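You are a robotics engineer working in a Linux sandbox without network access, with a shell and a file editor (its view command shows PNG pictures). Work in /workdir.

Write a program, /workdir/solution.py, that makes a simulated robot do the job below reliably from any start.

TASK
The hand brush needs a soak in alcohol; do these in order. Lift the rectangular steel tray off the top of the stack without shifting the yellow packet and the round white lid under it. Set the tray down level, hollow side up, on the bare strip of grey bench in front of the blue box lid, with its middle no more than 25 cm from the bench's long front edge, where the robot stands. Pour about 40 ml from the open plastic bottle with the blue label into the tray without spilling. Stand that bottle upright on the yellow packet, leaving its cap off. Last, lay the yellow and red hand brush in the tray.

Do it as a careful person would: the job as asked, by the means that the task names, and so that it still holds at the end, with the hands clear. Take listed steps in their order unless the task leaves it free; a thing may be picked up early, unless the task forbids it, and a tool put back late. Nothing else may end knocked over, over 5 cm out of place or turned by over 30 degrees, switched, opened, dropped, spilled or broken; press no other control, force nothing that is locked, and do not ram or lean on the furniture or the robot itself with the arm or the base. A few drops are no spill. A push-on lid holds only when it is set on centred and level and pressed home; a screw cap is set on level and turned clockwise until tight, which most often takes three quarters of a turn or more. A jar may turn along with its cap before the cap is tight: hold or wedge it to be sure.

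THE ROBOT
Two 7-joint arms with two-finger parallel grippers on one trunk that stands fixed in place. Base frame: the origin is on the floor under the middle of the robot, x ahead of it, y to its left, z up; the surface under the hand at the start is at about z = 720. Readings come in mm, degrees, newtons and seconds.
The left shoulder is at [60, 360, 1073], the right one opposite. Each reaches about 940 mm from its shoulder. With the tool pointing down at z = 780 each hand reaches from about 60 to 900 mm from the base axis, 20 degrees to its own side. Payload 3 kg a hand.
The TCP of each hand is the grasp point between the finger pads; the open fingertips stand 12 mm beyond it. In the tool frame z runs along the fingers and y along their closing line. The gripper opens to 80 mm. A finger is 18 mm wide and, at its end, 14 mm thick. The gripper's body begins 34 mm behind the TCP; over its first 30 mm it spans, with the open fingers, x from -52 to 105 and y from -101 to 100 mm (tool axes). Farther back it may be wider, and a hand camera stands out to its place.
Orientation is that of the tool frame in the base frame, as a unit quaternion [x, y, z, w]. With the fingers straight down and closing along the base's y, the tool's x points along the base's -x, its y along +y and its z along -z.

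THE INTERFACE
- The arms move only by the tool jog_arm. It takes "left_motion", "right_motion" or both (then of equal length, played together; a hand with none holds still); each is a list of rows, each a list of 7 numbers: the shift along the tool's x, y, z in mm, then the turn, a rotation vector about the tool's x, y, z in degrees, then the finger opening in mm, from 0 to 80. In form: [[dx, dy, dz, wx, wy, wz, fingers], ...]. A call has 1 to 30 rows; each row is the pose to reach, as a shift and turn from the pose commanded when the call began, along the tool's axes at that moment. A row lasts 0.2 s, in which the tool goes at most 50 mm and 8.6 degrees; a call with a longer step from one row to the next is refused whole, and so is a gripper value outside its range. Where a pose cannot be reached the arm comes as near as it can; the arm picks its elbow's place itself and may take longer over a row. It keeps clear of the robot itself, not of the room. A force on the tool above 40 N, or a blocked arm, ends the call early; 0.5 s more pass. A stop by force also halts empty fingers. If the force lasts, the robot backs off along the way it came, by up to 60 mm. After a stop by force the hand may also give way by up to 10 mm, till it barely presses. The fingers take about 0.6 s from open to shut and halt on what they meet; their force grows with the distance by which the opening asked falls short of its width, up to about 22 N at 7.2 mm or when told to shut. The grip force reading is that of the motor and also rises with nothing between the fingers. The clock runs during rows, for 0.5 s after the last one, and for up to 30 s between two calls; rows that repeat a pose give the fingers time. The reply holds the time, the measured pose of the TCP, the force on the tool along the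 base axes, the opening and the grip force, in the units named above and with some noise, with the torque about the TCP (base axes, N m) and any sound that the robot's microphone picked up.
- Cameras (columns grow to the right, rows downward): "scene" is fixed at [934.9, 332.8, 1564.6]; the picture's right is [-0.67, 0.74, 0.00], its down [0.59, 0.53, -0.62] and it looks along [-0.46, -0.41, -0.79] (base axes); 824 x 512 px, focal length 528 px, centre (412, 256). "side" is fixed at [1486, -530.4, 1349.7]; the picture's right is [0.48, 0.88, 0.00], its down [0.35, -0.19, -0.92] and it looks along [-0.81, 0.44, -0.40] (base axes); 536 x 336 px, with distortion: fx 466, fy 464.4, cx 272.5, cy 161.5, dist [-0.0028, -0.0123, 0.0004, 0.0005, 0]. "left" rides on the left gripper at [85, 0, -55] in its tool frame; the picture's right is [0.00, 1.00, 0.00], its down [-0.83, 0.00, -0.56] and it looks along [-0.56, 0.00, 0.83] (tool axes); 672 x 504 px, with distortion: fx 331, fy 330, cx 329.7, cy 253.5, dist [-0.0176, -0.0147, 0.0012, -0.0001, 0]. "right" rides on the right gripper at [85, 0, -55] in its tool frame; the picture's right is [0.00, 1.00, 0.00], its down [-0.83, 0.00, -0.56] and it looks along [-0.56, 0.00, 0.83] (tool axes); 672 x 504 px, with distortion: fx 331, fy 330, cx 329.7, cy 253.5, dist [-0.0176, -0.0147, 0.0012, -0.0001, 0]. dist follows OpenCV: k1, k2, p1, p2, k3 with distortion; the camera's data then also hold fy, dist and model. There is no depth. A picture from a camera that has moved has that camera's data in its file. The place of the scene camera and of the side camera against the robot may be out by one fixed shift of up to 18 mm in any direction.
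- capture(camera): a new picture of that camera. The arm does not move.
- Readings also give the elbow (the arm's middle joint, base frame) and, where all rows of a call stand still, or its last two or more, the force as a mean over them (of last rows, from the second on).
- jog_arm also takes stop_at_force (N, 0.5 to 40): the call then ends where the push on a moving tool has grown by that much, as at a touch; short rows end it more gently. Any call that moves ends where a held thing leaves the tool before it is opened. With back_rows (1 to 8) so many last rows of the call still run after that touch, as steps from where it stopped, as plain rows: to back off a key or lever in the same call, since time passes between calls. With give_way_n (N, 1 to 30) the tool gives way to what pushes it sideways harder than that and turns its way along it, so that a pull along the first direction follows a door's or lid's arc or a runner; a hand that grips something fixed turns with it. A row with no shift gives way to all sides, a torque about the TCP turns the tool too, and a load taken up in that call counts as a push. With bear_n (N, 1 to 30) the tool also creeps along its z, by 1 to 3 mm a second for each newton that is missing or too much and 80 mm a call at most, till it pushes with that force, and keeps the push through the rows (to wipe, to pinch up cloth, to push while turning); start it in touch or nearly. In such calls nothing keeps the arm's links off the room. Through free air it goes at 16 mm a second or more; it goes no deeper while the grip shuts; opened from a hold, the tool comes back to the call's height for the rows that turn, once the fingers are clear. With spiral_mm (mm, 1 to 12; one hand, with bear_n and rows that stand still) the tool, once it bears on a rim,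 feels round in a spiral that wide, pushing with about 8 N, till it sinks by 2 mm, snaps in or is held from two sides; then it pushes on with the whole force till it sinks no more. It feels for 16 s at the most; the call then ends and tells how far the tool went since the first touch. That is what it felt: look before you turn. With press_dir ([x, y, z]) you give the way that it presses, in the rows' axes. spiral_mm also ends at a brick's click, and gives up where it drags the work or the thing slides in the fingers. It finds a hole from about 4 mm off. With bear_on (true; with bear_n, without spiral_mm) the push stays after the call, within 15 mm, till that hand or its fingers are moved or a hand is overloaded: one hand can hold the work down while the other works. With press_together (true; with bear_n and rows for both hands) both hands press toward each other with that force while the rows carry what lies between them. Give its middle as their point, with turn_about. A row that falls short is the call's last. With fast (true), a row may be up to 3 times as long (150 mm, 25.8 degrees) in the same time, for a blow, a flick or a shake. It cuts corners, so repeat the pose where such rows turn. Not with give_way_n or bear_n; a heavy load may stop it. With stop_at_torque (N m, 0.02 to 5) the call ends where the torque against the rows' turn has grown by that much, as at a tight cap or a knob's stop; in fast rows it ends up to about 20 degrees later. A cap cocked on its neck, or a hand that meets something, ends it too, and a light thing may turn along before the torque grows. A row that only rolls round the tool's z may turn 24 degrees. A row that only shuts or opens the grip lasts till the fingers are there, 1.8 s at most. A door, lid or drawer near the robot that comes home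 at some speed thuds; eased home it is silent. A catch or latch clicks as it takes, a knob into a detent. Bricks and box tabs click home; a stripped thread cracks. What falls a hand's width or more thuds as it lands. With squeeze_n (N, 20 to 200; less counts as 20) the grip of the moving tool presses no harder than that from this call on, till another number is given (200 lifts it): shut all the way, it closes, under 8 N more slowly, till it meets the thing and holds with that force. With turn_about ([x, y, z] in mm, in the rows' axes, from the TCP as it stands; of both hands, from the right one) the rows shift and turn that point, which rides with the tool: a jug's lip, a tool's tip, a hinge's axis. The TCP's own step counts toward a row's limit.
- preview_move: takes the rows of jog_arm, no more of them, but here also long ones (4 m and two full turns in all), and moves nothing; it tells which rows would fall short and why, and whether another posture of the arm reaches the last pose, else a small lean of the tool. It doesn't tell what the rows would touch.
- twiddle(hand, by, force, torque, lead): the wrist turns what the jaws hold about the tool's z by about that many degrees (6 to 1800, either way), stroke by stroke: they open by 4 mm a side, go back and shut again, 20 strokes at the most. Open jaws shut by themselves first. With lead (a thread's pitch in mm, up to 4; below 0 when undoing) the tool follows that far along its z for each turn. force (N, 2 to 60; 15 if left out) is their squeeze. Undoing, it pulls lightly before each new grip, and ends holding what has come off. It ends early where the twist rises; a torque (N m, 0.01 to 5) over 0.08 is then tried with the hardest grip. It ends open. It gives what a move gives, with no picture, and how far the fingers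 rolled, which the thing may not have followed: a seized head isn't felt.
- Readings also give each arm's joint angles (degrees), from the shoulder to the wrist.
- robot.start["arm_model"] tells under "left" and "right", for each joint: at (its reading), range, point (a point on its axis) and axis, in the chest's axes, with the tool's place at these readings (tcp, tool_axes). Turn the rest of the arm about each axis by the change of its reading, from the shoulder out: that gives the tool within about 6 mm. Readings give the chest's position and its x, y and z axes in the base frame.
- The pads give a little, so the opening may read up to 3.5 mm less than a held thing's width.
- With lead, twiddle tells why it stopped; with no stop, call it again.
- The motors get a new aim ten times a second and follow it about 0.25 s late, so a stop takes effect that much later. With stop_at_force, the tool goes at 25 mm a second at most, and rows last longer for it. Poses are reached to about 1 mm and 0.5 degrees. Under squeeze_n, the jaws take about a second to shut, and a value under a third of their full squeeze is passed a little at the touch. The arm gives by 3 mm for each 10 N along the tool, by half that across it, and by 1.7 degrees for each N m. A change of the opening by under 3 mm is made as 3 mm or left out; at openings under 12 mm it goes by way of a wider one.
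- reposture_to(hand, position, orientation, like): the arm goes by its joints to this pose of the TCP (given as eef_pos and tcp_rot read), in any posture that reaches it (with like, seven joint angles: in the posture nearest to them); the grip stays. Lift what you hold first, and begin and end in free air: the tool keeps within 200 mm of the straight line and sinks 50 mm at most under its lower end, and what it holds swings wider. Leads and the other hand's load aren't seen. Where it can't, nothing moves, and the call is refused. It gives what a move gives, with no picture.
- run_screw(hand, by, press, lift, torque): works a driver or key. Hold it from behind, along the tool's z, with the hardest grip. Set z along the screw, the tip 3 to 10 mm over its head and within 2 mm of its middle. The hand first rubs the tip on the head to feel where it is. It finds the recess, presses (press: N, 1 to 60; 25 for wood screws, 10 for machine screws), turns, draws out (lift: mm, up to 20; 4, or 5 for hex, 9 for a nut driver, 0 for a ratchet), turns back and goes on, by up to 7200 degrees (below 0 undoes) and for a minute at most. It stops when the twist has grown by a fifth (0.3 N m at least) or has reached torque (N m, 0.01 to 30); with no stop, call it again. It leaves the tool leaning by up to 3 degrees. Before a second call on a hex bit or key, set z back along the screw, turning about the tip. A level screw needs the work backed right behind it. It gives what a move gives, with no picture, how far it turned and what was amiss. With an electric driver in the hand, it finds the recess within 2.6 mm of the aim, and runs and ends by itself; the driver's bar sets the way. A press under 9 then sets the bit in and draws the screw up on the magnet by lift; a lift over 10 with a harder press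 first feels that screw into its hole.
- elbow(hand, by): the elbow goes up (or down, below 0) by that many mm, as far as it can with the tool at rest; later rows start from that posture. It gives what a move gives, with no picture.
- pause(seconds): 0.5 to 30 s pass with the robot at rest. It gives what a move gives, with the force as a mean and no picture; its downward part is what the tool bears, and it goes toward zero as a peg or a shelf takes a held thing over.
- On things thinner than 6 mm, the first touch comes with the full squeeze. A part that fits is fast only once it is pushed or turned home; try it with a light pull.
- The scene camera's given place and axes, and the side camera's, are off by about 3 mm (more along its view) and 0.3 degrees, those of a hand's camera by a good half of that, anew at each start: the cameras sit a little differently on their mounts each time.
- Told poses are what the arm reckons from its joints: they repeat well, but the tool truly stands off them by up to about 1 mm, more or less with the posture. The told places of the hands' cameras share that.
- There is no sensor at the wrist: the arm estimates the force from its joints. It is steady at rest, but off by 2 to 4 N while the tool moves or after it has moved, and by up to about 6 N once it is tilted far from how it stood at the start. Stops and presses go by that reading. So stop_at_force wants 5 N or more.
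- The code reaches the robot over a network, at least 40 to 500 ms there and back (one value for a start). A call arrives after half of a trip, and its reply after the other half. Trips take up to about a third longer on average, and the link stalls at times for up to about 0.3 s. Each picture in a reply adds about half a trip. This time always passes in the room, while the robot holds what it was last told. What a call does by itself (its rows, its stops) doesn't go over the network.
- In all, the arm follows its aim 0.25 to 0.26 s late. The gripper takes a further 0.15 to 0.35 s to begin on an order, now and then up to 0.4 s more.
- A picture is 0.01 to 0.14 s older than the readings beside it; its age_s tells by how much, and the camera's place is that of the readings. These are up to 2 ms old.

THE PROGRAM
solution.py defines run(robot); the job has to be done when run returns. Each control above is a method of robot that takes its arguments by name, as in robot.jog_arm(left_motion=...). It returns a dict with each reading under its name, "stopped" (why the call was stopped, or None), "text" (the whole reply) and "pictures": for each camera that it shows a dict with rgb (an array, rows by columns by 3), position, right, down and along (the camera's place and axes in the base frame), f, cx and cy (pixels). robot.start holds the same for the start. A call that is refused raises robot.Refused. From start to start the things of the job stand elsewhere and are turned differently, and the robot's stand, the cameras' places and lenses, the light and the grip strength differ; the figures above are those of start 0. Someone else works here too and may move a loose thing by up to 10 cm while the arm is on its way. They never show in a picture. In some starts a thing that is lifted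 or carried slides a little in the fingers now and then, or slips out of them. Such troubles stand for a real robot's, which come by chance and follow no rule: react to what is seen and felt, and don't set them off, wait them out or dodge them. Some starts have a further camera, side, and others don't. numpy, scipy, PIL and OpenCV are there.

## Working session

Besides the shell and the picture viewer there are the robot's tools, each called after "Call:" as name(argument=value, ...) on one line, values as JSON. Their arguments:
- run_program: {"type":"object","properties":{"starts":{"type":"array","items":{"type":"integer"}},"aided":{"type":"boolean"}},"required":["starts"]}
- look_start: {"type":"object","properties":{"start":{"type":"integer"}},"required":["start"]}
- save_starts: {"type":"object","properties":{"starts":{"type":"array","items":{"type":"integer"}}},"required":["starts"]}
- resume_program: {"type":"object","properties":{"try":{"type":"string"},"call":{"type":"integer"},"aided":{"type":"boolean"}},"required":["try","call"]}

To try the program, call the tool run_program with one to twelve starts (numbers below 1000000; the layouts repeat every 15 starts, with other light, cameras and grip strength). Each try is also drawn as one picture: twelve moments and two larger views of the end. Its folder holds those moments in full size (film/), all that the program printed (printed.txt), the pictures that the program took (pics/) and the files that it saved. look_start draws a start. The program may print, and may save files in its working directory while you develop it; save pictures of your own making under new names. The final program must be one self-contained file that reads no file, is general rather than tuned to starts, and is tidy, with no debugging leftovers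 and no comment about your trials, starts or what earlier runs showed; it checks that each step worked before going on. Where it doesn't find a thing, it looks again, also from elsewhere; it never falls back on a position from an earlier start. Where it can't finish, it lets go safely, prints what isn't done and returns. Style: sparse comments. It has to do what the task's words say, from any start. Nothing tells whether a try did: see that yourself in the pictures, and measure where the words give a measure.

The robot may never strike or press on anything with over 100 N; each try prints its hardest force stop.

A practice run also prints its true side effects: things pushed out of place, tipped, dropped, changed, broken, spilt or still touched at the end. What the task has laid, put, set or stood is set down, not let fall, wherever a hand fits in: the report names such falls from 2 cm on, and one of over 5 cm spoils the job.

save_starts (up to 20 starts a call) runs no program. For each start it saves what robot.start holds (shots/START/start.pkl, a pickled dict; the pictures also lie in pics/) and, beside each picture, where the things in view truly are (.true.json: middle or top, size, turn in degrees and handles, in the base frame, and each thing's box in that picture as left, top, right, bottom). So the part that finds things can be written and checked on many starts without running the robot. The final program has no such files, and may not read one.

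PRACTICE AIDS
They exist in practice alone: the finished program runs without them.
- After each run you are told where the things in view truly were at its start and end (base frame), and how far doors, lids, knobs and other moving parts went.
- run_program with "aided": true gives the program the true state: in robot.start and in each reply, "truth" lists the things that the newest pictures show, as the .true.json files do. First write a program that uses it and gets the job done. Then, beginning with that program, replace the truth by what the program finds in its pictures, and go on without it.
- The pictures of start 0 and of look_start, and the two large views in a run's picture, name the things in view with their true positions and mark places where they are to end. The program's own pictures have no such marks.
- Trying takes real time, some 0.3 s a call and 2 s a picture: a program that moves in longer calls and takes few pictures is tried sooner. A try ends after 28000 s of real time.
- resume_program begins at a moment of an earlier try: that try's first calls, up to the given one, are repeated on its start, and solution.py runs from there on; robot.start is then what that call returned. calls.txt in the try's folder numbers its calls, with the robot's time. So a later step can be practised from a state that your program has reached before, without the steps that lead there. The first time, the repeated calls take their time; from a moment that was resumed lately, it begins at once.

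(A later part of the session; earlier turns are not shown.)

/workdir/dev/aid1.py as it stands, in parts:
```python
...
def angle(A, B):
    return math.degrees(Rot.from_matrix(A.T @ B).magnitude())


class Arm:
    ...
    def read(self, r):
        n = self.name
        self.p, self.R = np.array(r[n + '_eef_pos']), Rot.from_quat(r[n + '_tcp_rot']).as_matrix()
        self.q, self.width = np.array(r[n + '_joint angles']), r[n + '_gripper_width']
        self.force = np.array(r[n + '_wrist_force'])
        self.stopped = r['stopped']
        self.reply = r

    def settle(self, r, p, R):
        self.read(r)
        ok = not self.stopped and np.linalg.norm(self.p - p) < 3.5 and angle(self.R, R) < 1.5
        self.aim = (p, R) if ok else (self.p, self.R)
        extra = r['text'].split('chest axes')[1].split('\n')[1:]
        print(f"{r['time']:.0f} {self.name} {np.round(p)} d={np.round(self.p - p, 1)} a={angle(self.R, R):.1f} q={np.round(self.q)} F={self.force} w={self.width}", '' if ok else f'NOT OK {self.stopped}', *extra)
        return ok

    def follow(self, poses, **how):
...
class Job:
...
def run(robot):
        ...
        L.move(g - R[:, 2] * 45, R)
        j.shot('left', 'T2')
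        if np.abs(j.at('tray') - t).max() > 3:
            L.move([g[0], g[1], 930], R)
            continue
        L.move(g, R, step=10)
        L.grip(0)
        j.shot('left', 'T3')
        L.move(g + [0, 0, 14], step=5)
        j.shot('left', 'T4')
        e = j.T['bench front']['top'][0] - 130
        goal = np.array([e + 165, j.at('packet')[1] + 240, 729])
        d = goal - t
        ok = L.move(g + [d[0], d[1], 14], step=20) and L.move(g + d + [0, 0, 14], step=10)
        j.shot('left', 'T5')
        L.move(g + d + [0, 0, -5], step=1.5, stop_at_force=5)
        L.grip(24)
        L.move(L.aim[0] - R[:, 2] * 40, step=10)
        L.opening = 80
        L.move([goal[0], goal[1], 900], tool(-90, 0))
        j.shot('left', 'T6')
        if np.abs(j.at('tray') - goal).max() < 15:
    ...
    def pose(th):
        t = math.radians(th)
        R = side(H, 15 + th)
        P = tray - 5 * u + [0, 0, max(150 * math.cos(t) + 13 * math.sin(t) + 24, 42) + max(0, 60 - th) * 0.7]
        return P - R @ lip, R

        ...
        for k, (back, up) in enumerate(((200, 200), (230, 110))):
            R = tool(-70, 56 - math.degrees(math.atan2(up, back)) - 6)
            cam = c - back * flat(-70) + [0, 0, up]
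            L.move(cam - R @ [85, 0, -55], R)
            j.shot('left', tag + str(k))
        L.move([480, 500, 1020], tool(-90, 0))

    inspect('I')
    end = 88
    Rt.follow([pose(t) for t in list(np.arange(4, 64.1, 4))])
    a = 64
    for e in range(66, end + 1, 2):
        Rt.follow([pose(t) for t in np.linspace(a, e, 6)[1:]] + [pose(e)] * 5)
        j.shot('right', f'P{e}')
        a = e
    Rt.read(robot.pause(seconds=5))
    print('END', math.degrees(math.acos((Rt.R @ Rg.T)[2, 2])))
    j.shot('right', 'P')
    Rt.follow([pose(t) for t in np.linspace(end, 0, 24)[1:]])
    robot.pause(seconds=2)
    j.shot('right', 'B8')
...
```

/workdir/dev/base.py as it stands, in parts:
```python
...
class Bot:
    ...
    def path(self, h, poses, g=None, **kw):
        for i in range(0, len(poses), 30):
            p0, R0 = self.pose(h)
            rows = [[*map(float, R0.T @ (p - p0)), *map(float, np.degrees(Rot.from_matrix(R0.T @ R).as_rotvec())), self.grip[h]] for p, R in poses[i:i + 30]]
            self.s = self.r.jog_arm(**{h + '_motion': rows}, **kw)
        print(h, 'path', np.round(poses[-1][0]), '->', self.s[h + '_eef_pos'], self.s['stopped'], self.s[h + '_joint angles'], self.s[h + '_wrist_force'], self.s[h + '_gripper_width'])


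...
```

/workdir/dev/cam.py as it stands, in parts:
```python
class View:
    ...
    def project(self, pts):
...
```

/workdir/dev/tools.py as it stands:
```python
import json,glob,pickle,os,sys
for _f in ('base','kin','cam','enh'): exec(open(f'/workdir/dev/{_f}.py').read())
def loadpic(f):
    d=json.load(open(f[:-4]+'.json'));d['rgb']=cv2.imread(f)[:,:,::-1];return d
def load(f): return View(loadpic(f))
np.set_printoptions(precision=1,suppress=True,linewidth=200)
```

Call:
run_program(starts=[1], aided=true)

```text
start 1: the program ran to its end; ended at 173 s after 121 calls; force stops 0; side effects: none; picture: runs/006_start1/film.png
truly, at the start (base frame, mm): steel dish for used swabs middle [430.0, 50.0, 771.0], turned -90.0 degrees; bench front top [428.0, 220.0, 720.0], turned -90.0 degrees; alcohol refill bottle middle [386.0, -75.0, 795.0], turned -88.0 degrees; yellow taped packet middle [430.0, 50.0, 747.0], turned -90.0 degrees; yellow hand brush middle [870.0, 112.0, 732.0], turned -73.0 degrees; blue screw cap middle [550.0, -200.0, 728.0], turned -90.0 degrees; white pail lid middle [430.0, 50.0, 726.0], turned -90.0 degrees; white wipe middle [825.0, -41.0, 750.0], its own corners [[820.0, 37.0, 747.0], [758.0, -105.0, 721.0], [872.0, -129.0, 720.0], [844.0, 31.0, 744.0]], 58% lying open; yellow tape roll middle [830.0, 2.0, 735.0], turned -50.0 degrees
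truly, at the end (base frame, mm): steel dish for used swabs middle [464.0, 290.0, 729.0], turned -90.0 degrees; bench front top [428.0, 220.0, 720.0], turned -90.0 degrees; alcohol refill bottle middle [431.0, 50.0, 837.0], turned -71.0 degrees; yellow taped packet middle [430.0, 50.0, 747.0], turned -90.0 degrees; yellow hand brush middle [467.0, 312.0, 738.0], turned -90.0 degrees; blue screw cap middle [550.0, -200.0, 728.0], turned -90.0 degrees; cream brush cup middle [660.0, -520.0, 768.0], turned -90.0 degrees; black right sandal middle [766.0, 309.0, 760.0], turned 136.0 degrees
truly, parts that move: steel pump dish slides from 0 (shut) to 6 (open) mm: -0 at the start, -0 to -0 on the way, -0 at the end
 880.] d=[-0.2 -0.1 -0.5] a=0.4 q=[ -1.  27.  12. 128.  72.  76.  27.] F=[-1.7 -2.3 -3.8] w=80.1 
  shot C1
137 right [ 420. -350. 1000.] d=[ 0.8  0.  -0.7] a=0.4 q=[-21.   2.  -6. 141.  52.  98.  29.] F=[-0.7 -1.8 -3.4] w=80.1 
like [17. 71. -1. 27.  1. 82.  7.] True
141 left [830. 122. 920.] d=[-0.6  0.4  0.4] a=0.2 q=[18. 69. -1. 30.  1. 80.  7.] F=[ 1.6 -1.7  0.8] w=79.7 
  shot H1
144 left [832. 131. 858.] d=[-0.9 -0.4  0.4] a=0.2 q=[ 12.  54.   7.  73. -12.  37. -50.] F=[ 1.7  0.  -0.5] w=79.7 
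  shot H2
146 left [853. 128. 786.] d=[-1.  -0.4  0.5] a=0.2 q=[ 13.  68.   6.  59. -12.  38. -51.] F=[1.  0.7 0.3] w=43.9 
  shot H3
148 left [866. 126. 743.] d=[-0.9 -0.1  0.5] a=0.2 q=[ 14.  79.   6.  43. -12.  42. -52.] F=[ 1.2 -0.7 -1.3] w=43.9 
  shot H4
  shot H4s
151 left [866. 126. 743.] d=[-1.   0.1  0. ] a=0.2 q=[ 14.  79.   6.  43. -12.  41. -52.] F=[ 1.1  0.3 -1.3] w=28.2 
  shot H5
153 left [866. 126. 763.] d=[-0.5  0.3  0.4] a=0.2 q=[ 13.  76.   6.  47. -12.  42. -52.] F=[ 0.6 -0.9 -2.3] w=28.2 
   moved yellow hand brush [872.0, 113.0, 752.0] -73.0 1
  shot H6
155 left [837. 130. 839.] d=[-1.3  0.5  0.1] a=0.2 q=[ 13.  57.   5.  70. -11.  37. -51.] F=[ 0.5  0.7 -1.6] w=28.2 
159 left [464. 327. 836.] d=[-0.8  0.9 -0.2] a=0.1 q=[-44.  10.  41. 163. -17.  -5. -79.] F=[ 2.9 -0.5 -1.1] w=28.2 
   moved yellow hand brush [465.0, 312.0, 824.0] -90.0 1
  shot H7
161 left [464. 327. 761.] d=[-1.1 -0.1  0. ] a=0.1 q=[-14.  26.  13. 159.  -7. -18. -87.] F=[2.1 1.  0.3] w=28.2 
164 left [464. 327. 738.] d=[ 0.3  0.1 11. ] a=0.1 q=[-12.  28.  11. 158.  -7. -20. -87.] F=[ 1.1 -0.1 -0.5] w=28.2 NOT OK stopped in row 11 (left hand): the force on the tool changed by as much as was asked; the commanded pose now lies on the row's line, as far along as the tool got stopped in row 11 (left hand): the force on the tool changed by as much as was asked; the commanded pose now lies on the row's line, as far along as the tool got
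   moved yellow hand brush [467.0, 312.0, 738.0] -90.0 2
  shot H8
166 left [464. 327. 749.] d=[0. 0. 0.] a=0.0 q=[-12.  28.  11. 158.  -7. -20. -87.] F=[ 1.3 -0.2 -1. ] w=42.2 
168 left [451. 333. 797.] d=[-1.6  0.4 -0.2] a=0.0 q=[-21.  17.  18. 163. -13. -14. -83.] F=[ 0.7 -1.7 -0.1] w=42.2 
170 left [464. 290. 900.] d=[-0.6  1.1  0.1] a=0.1 q=[-42.  -8.  54. 154.  13.  32. -90.] F=[ 1.2 -0.3  0.1] w=80.1 
  shot H9
173 left [ 480.  450. 1020.] d=[-0.7  0.1  0. ] a=0.2 q=[ -46.  -20.   34.  145.   14.   53. -113.] F=[ 1.4 -1.5  0.6] w=80.1
```

```bash
cd /workdir; ls runs runs/006_start1 runs/006_start1/film; sed 's/stopped in row.*//' runs/006_start1/printed.txt | grep -v "  shot" | head -75 | cut -c1-170
```

```text
runs:
002_start0
003_start0
004_start2
005_start2
006_start1

runs/006_start1:
calls.txt
film
film.png
log.json
pics
printed.txt
solution.py

runs/006_start1/film:
00_0s.png
01_11s.png
02_31s.png
03_42s.png
04_56s.png
05_74s.png
06_86s.png
07_107s.png
08_123s.png
09_141s.png
10_159s.png
11_173s.png
like [-37.  21. -18. 116.  42. 118.  23.] True
3 right [ 400. -582. 1006.] d=[ 0.2 -0.3  0.1] a=0.3 q=[-36.  21. -19. 116.  42. 118.  23.] F=[-1.6 -3.1 -2.4] w=80.1 
like [ 21.  -9.  17. 132.  11.  67.  33.] True
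4 left [ 400.   60. 1040.] d=[ 0.1 -0.5  0.4] a=0.2 q=[ 20.  -9.  18. 132.  11.  67.  33.] F=[ 1.2  0.  -1.4] w=80.1 
9 left [ 420.   20. 1000.] d=[ 0.  -0.3 -0.3] a=0.2 q=[ 29.  -7.  13. 140.  16.  40. -61.] F=[ 1.1 -0.5  1. ] w=80.1 
11 right [ 506. -449.  985.] d=[ 0.2  0.2 -0.2] a=0.4 q=[-23.  28.  -7. 105.  40. 116.  26.] F=[-2.9 -3.4 -4.4] w=80.1 
12 left [430.  50. 930.] d=[-0.3  0.3 -0.5] a=0.2 q=[ 27.   2.  13. 140.  -0.  38. -50.] F=[ 1.6  0.8 -1.2] w=80.1 
gap 37.999999999999986
14 left [386.  50. 930.] d=[ 0.3 -0.1  0.1] a=0.3 q=[ 28.  -5.  16. 150.  -8.  29. -38.] F=[ 2.4 -0.8 -1.9] w=26.5 
15 left [380.  50. 826.] d=[-0.4 -0.1  0.4] a=0.1 q=[ 30.  12.  11. 149. -32.  14. -19.] F=[ 0.9 -0.9  0.2] w=26.5 
17 left [386.  50. 781.] d=[-0.2 -0.1  0.3] a=0.1 q=[ 35.  21.   3. 146. -41.   9. -11.] F=[ 1.3 -0.7  0.8] w=26.5 
19 left [386.  50. 781.] d=[0.2 0.2 1.6] a=0.4 q=[ 36.  21.   3. 146. -42.   9. -10.] F=[-1.  -1.4  3.2] w=2.4 
21 left [386.  50. 795.] d=[-0.3  0.4 -0.4] a=0.2 q=[ 33.  18.   6. 147. -39.  11. -14.] F=[ 1.  -0.6 -1.8] w=2.2 
   moved steel dish for used swabs [429.0, 50.0, 781.0] -90.0 4
24 left [420. 290. 795.] d=[-0.1  0.1  0. ] a=0.2 q=[  7.  12.  -6. 161. -50.  -2. -39.] F=[1.6 0.5 0.3] w=2.2 
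26 left [420. 290. 753.] d=[ 0.4 -0.2  0.1] a=0.2 q=[ 27.  25. -26. 157. -54. -12. -32.] F=[ 0.7 -0.1 -1.4] w=2.2 
   moved steel dish for used swabs [463.0, 290.0, 739.0] -90.0 5
29 left [420. 290. 734.] d=[ 1.1 -0.3  7.7] a=0.7 q=[ 32.  29. -30. 156. -50. -17. -33.] F=[ 0.9 -0.2  0.8] w=2.4 NOT OK 
31 left [421. 290. 742.] d=[-1.3  0.4 -1. ] a=0.7 q=[ 31.  29. -28. 156. -52. -16. -32.] F=[ 0.2 -1.   0.4] w=24.3 
32 left [415. 290. 781.] d=[-0.7  0.3 -0.6] a=0.7 q=[ 19.  16. -18. 160. -55.  -6. -33.] F=[ 0.9 -0.5 -1.3] w=24.3 
34 left [463. 290. 900.] d=[ 0.9 -0.2 -1. ] a=0.8 q=[-24.  -6.  35. 154.   7.  32. -85.] F=[0.4 0.3 0.4] w=79.7 
   moved steel dish for used swabs [464.0, 290.0, 729.0] -90.0 0
37 left [ 480.  480. 1020.] d=[ 2.6  0.1 -1. ] a=0.7 q=[ -27.  -15.   11.  143.    4.   52. -109.] F=[-0.3 -0.5 -0.3] w=79.7 
39 right [ 392. -228.  938.] d=[-0.4 -0.2 -0.4] a=0.4 q=[-10.  -0.   1. 157.  74.  80.  23.] F=[-2.2 -4.1 -4.3] w=80.1 
40 right [ 392. -228.  838.] d=[ 0.1  1.  -0.1] a=0.6 q=[ -9.  20.   2. 151.  77.  76.   9.] F=[-1.2 -1.9 -2.5] w=80.1 
42 right [ 390. -188.  833.] d=[0.5 0.1 0.4] a=0.5 q=[ -6.  21.   5. 151.  84.  74.   8.] F=[-1.1 -3.1 -4.7] w=80.1 
44 right [ 388. -138.  813.] d=[0.6 0.6 0.3] a=0.4 q=[ -2.  25.  10. 149.  92.  71.   6.] F=[-2.7 -2.6 -2.8] w=80.1 
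46 right [386. -78. 808.] d=[0.3 0.3 0.1] a=0.5 q=[  2.  28.  15. 147. 101.  67.   5.] F=[-2.3 -4.6 -2.7] w=80.1 
48 right [386. -78. 808.] d=[0.2 0.3 0.3] a=0.5 q=[  2.  28.  15. 147. 101.  67.   5.] F=[-2.4 -4.2 -2.8] w=52.4 
50 right [386. -78. 823.] d=[0.7 0.8 0.3] a=0.6 q=[  2.  24.  15. 148. 101.  67.   7.] F=[-2.7 -3.2 -5.3] w=52.4 
   moved alcohol refill bottle [387.0, -75.0, 810.0] -88.0 0
52 right [386. -78. 873.] d=[0.1 0.4 0.2] a=0.5 q=[  2.  14.  16. 152. 101.  68.  13.] F=[-1.7 -3.7 -7.1] w=52.4 
56 right [477. 273. 874.] d=[0.7 0.4 0.4] a=0.0 q=[30. 59. 20. 75. 66. 67. 52.] F=[-1.4 -2.5 -5.7] w=52.4 
   moved alcohol refill bottle [476.0, 275.0, 862.0] -53.0 0
58 left [437. 379. 989.] d=[ 2.  -0.2 -0.7] a=0.8 q=[-23. -24.  20. 156.  17.  48. -86.] F=[ 0. -1.  0.] w=79.7 
59 left [431. 397. 932.] d=[ 1.3 -0.   0.1] a=0.8 q=[ -16.  -15.    5.  159.   41.   41. -115.] F=[ 0.  -0.5  2.1] w=79.7 
61 left [ 480.  500. 1020.] d=[ 2.5  0.4 -0.2] a=0.8 q=[ -25.  -14.    7.  141.    2.   53. -110.] F=[ 0.4 -1.2 -1.9] w=79.7 
65 right [505. 236. 809.] d=[0.9 0.1 0.7] a=0.4 q=[ 59.  54. -10.  77.  25.  49.  89.] F=[-0.6 -1.1 -2. ] w=52.4 
68 right [506. 236. 807.] d=[0.4 1.  1. ] a=0.2 q=[ 60.  54. -11.  76.  24.  50.  90.] F=[-0.3 -1.2 -2.6] w=52.4 
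   moved alcohol refill bottle [513.0, 228.0, 800.0] -54.0 66
71 right [506. 236. 805.] d=[0.4 0.9 1.1] a=0.3 q=[ 61.  55. -12.  76.  22.  50.  92.] F=[-0.4 -1.7 -2.4] w=52.4 
74 right [506. 236. 802.] d=[0.1 0.4 1.1] a=0.4 q=[ 62.  55. -14.  76.  21.  50.  93.] F=[ 0.  -1.2 -1.9] w=52.4 
77 right [506. 236. 799.] d=[0.4 0.8 0.8] a=0.2 q=[ 63.  56. -15.  74.  19.  51.  95.] F=[ 0.1 -1.  -1.8] w=52.4 
80 right [506. 235. 797.] d=[0.8 0.8 1. ] a=0.4 q=[ 64.  57. -16.  74.  18.  51.  96.] F=[-0.3 -0.7 -2.1] w=52.4 
83 right [506. 235. 794.] d=[0.4 0.4 0.7] a=0.1 q=[ 65.  58. -17.  73.  17.  52.  98.] F=[ 0.9 -0.4 -1.2] w=52.4 
86 right [506. 236. 791.] d=[0.7 0.3 1. ] a=0.3 q=[ 66.  58. -18.  72.  15.  52.  99.] F=[ 0.5 -0.5 -1.3] w=52.4 
89 right [506. 236. 789.] d=[0.1 0.7 1. ] a=0.0 q=[ 67.  59. -19.  71.  14.  54. 100.] F=[ 0.  -1.5 -1.4] w=52.4 
92 right [506. 236. 786.] d=[0.5 0.7 1. ] a=0.4 q=[ 68.  60. -20.  70.  13.  54. 102.] F=[-0.6 -1.9 -1.2] w=52.4 
94 right [506. 236. 783.] d=[0.4 0.3 0.9] a=0.3 q=[ 69.  61. -21.  69.  12.  55. 103.] F=[-1.2 -0.7 -2.3] w=52.4 
98 right [505. 236. 780.] d=[0.2 0.7 1.1] a=0.4 q=[ 70.  62. -22.  68.  10.  56. 105.] F=[-0.7 -0.8 -1.5] w=52.2 
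101 right [505. 237. 777.] d=[0.6 0.8 0.9] a=0.3 q=[ 70.  63. -23.  67.  10.  57. 106.] F=[-0.7  0.2 -1.5] w=52.2 
END 87.87586008415688
112 right [477. 273. 874.] d=[-0.   1.1  0.3] a=0.3 q=[30. 59. 21. 75. 66. 67. 52.] F=[-1.5 -3.1 -5.7] w=52.2 
   moved alcohol refill bottle [476.0, 276.0, 862.0] -52.0 0
117 left [437. 380. 989.] d=[ 2.6  0.5 -0.6] a=1.1 q=[-21. -24.  17. 156.  15.  48. -85.] F=[ 2.5  0.4 -1.3] w=79.7 
118 left [430. 398. 931.] d=[ 1.1 -0.1 -0.7] a=0.8 q=[ -14.  -15.    2.  160.   40.   40. -114.] F=[-1.2 -1.3  1.3] w=79.7 
120 left [ 480.  500. 1020.] d=[ 3.3  0.8 -1.4] a=0.7 q=[ -23.  -13.    4.  142.    1.   52. -109.] F=[ 0.1 -1.9  0.3] w=79.7 NOT OK None
123 right [432.  48. 875.] d=[-0.2  0.2 -0.2] a=0.3 q=[ 10.  29.  21. 128.  86.  64.  26.] F=[-0.7 -1.7 -5.7] w=52.2 
124 right [432.  48. 858.] d=[0.6 0.3 0.1] a=0.3 q=[ 10.  31.  21. 127.  86.  63.  25.] F=[-1.1 -3.  -4.5] w=52.2 
127 right [432.  48. 842.] d=[0.4 0.3 7.8] a=0.3 q=[ 10.  33.  21. 126.  86.  63.  24.] F=[-1.3 -2.5 -2.5] w=52.2 NOT OK 
129 right [432.  48. 850.] d=[ 0.  -0.1  0. ] a=0.0 q=[ 10.  33.  21. 126.  86.  63.  24.] F=[-1.3 -2.6 -3.2] w=80.1 
   moved alcohol refill bottle [431.0, 50.0, 837.0] -71.0 0
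131 right [452.  -9. 855.] d=[ 0.4  0.4 -0.2] a=0.4 q=[  5.  31.  17. 128.  81.  68.  24.] F=[-0.7 -3.1 -3.5] w=80.1 
132 right [470. -56. 875.] d=[ 0.1 -0.  -0.3] a=0.4 q=[  2.  28.  15. 129.  76.  73.  26.] F=[-1.8 -2.1 -4.4] w=80.1 
134 right [483. -93. 880.] d=[-0.2 -0.1 -0.5] a=0.4 q=[ -1.  27.  12. 128.  72.  76.  27.] F=[-1.7 -2.3 -3.8] w=80.1 
137 right [ 420. -350. 1000.] d=[ 0.8  0.  -0.7] a=0.4 q=[-21.   2.  -6. 141.  52.  98.  29.] F=[-0.7 -1.8 -3.4] w=80.1 
like [17. 71. -1. 27.  1. 82.  7.] True
141 left [830. 122. 920.] d=[-0.6  0.4  0.4] a=0.2 q=[18. 69. -1. 30.  1. 80.  7.] F=[ 1.6 -1.7  0.8] w=79.7 
144 left [832. 131. 858.] d=[-0.9 -0.4  0.4] a=0.2 q=[ 12.  54.   7.  73. -12.  37. -50.] F=[ 1.7  0.  -0.5] w=79.7 
146 left [853. 128. 786.] d=[-1.  -0.4  0.5] a=0.2 q=[ 13.  68.   6.  59. -12.  38. -51.] F=[1.  0.7 0.3] w=43.9 
148 left [866. 126. 743.] d=[-0.9 -0.1  0.5] a=0.2 q=[ 14.  79.   6.  43. -12.  42. -52.] F=[ 1.2 -0.7 -1.3] w=43.9 
151 left [866. 126. 743.] d=[-1.   0.1  0. ] a=0.2 q=[ 14.  79.   6.  43. -12.  41. -52.] F=[ 1.1  0.3 -1.3] w=28.2 
153 left [866. 126. 763.] d=[-0.5  0.3  0.4] a=0.2 q=[ 13.  76.   6.  47. -12.  42. -52.] F=[ 0.6 -0.9 -2.3] w=28.2 
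   moved yellow hand brush [872.0, 113.0, 752.0] -73.0 1
155 left [837. 130. 839.] d=[-1.3  0.5  0.1] a=0.2 q=[ 13.  57.   5.  70. -11.  37. -51.] F=[ 0.5  0.7 -1.6] w=28.2 
```

View /workdir/runs/006_start1/film.png

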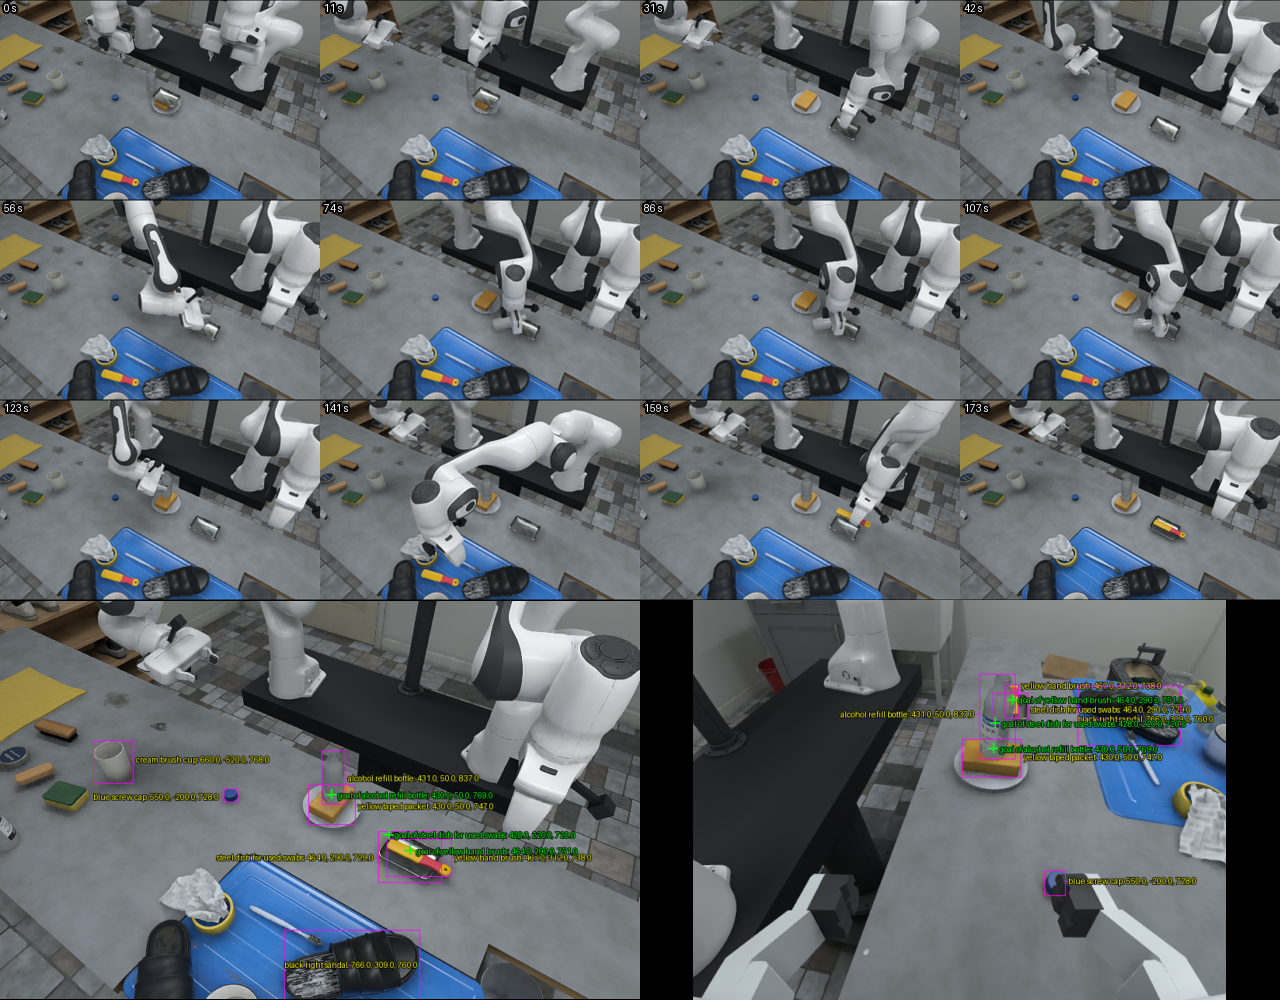

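```bash
cd /workdir; python3 - <<'EOF'
s=open('dev/aid1.py').read()
s=s.replace("""        self.aim = (p, R) if ok else (self.p, self.R)
""","""        near = np.linalg.norm(self.p - p) < 1.6 and angle(self.R, R) < 0.55
        self.aim = (p, R) if near else (self.p, self.R)
""")
s=s.replace("f'NOT OK {self.stopped}', *extra)","f'NOT OK {str(self.stopped)[:110]}', *[e[:150] for e in extra if not e.startswith('stopped')])")
s=s.replace("g + [0, 0, 14], step=5","g + [0, 0, 22], step=5").replace("g + [d[0], d[1], 14]","g + [d[0], d[1], 22]")
s=s.replace("""    end = 88
    Rt.follow([pose(t) for t in list(np.arange(4, 64.1, 4))])
    a = 64
    for e in range(66, end + 1, 2):
""","""    end = 86
    Rt.follow([pose(t) for t in list(np.arange(4, 64.1, 4))])
    a = 64
    for e in range(68, end + 1, 2):
""")
open('dev/aid1.py','w').write(s)
s=open('dev/tools.py').read()
s+='''
def shots(run):
    """tag -> list of (png, truth)"""
    log=json.load(open(f'{run}/log.json'))
    fs=[f for f in sorted(glob.glob(f'{run}/pics/*.png')) if not os.path.basename(f).startswith('000_')]
    out={}
    for l,f in zip(log,fs):
        assert l['cam'] in os.path.basename(f),(l,f)
        out.setdefault(l['tag'],[]).append((f,l.get('truth')))
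    return out
'''
open('dev/tools.py','w').write(s)
EOF
cat dev/base.py dev/kin.py dev/aid1.py > solution.py
python3 - <<'EOF'
exec(open('/workdir/dev/tools.py').read())
S=shots('/workdir/runs/006_start1')
out=[]
for t in ('B0','B1','B2','B3','I0','I1','C1','C2','C3','J0','J1'):
    f,T=S[t][-1];v=load(f);c=np.array(T['bottle']['centre'])
    uv=v.project(np.array([c+[0,0,75],c-[0,0,75]]));m=uv.mean(0);h=max(abs(uv[0,1]-uv[1,1])*0.65,90)
    im=cv2.getRectSubPix(v.rgb[:,:,::-1].copy(),(int(h*1.2),int(h*2)),tuple(m));im=enh(im,(0,0,999,999),1,3.5)
    im=cv2.resize(im,(270,450),interpolation=cv2.INTER_CUBIC)
    if t[0] in 'IJ': im=im[::-1,::-1].copy()
    cv2.putText(im,t,(5,20),0,0.7,(0,0,255),2);out.append(im)
out.insert(6,out[0]*0)
cv2.imwrite('/workdir/v/m.png',np.vstack([np.hstack(out[:6]),np.hstack(out[6:])]))
EOF
```

```text
(no output)
```

View /workdir/v/m.png

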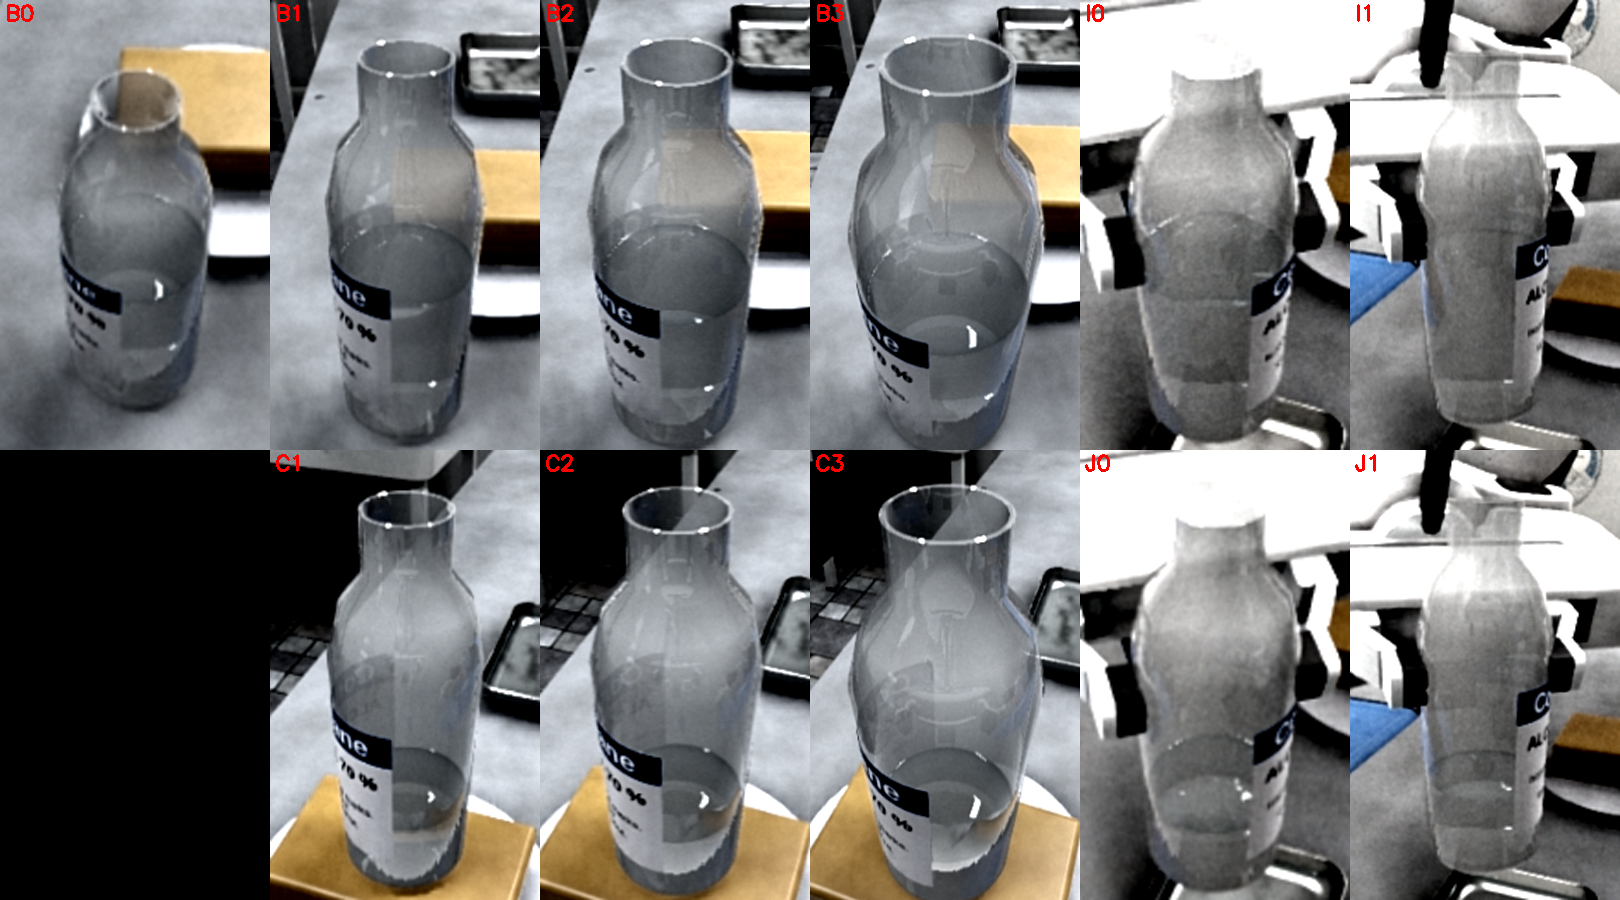

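```bash
cd /workdir; cat > dev/quiet.py <<'EOF'
import builtins
def print(*a):
    with open('dbg.txt', 'a') as f:
        builtins.print(*a, file=f)
EOF
cat dev/quiet.py dev/base.py dev/kin.py dev/aid1.py > solution.py
```

```text
(no output)
```

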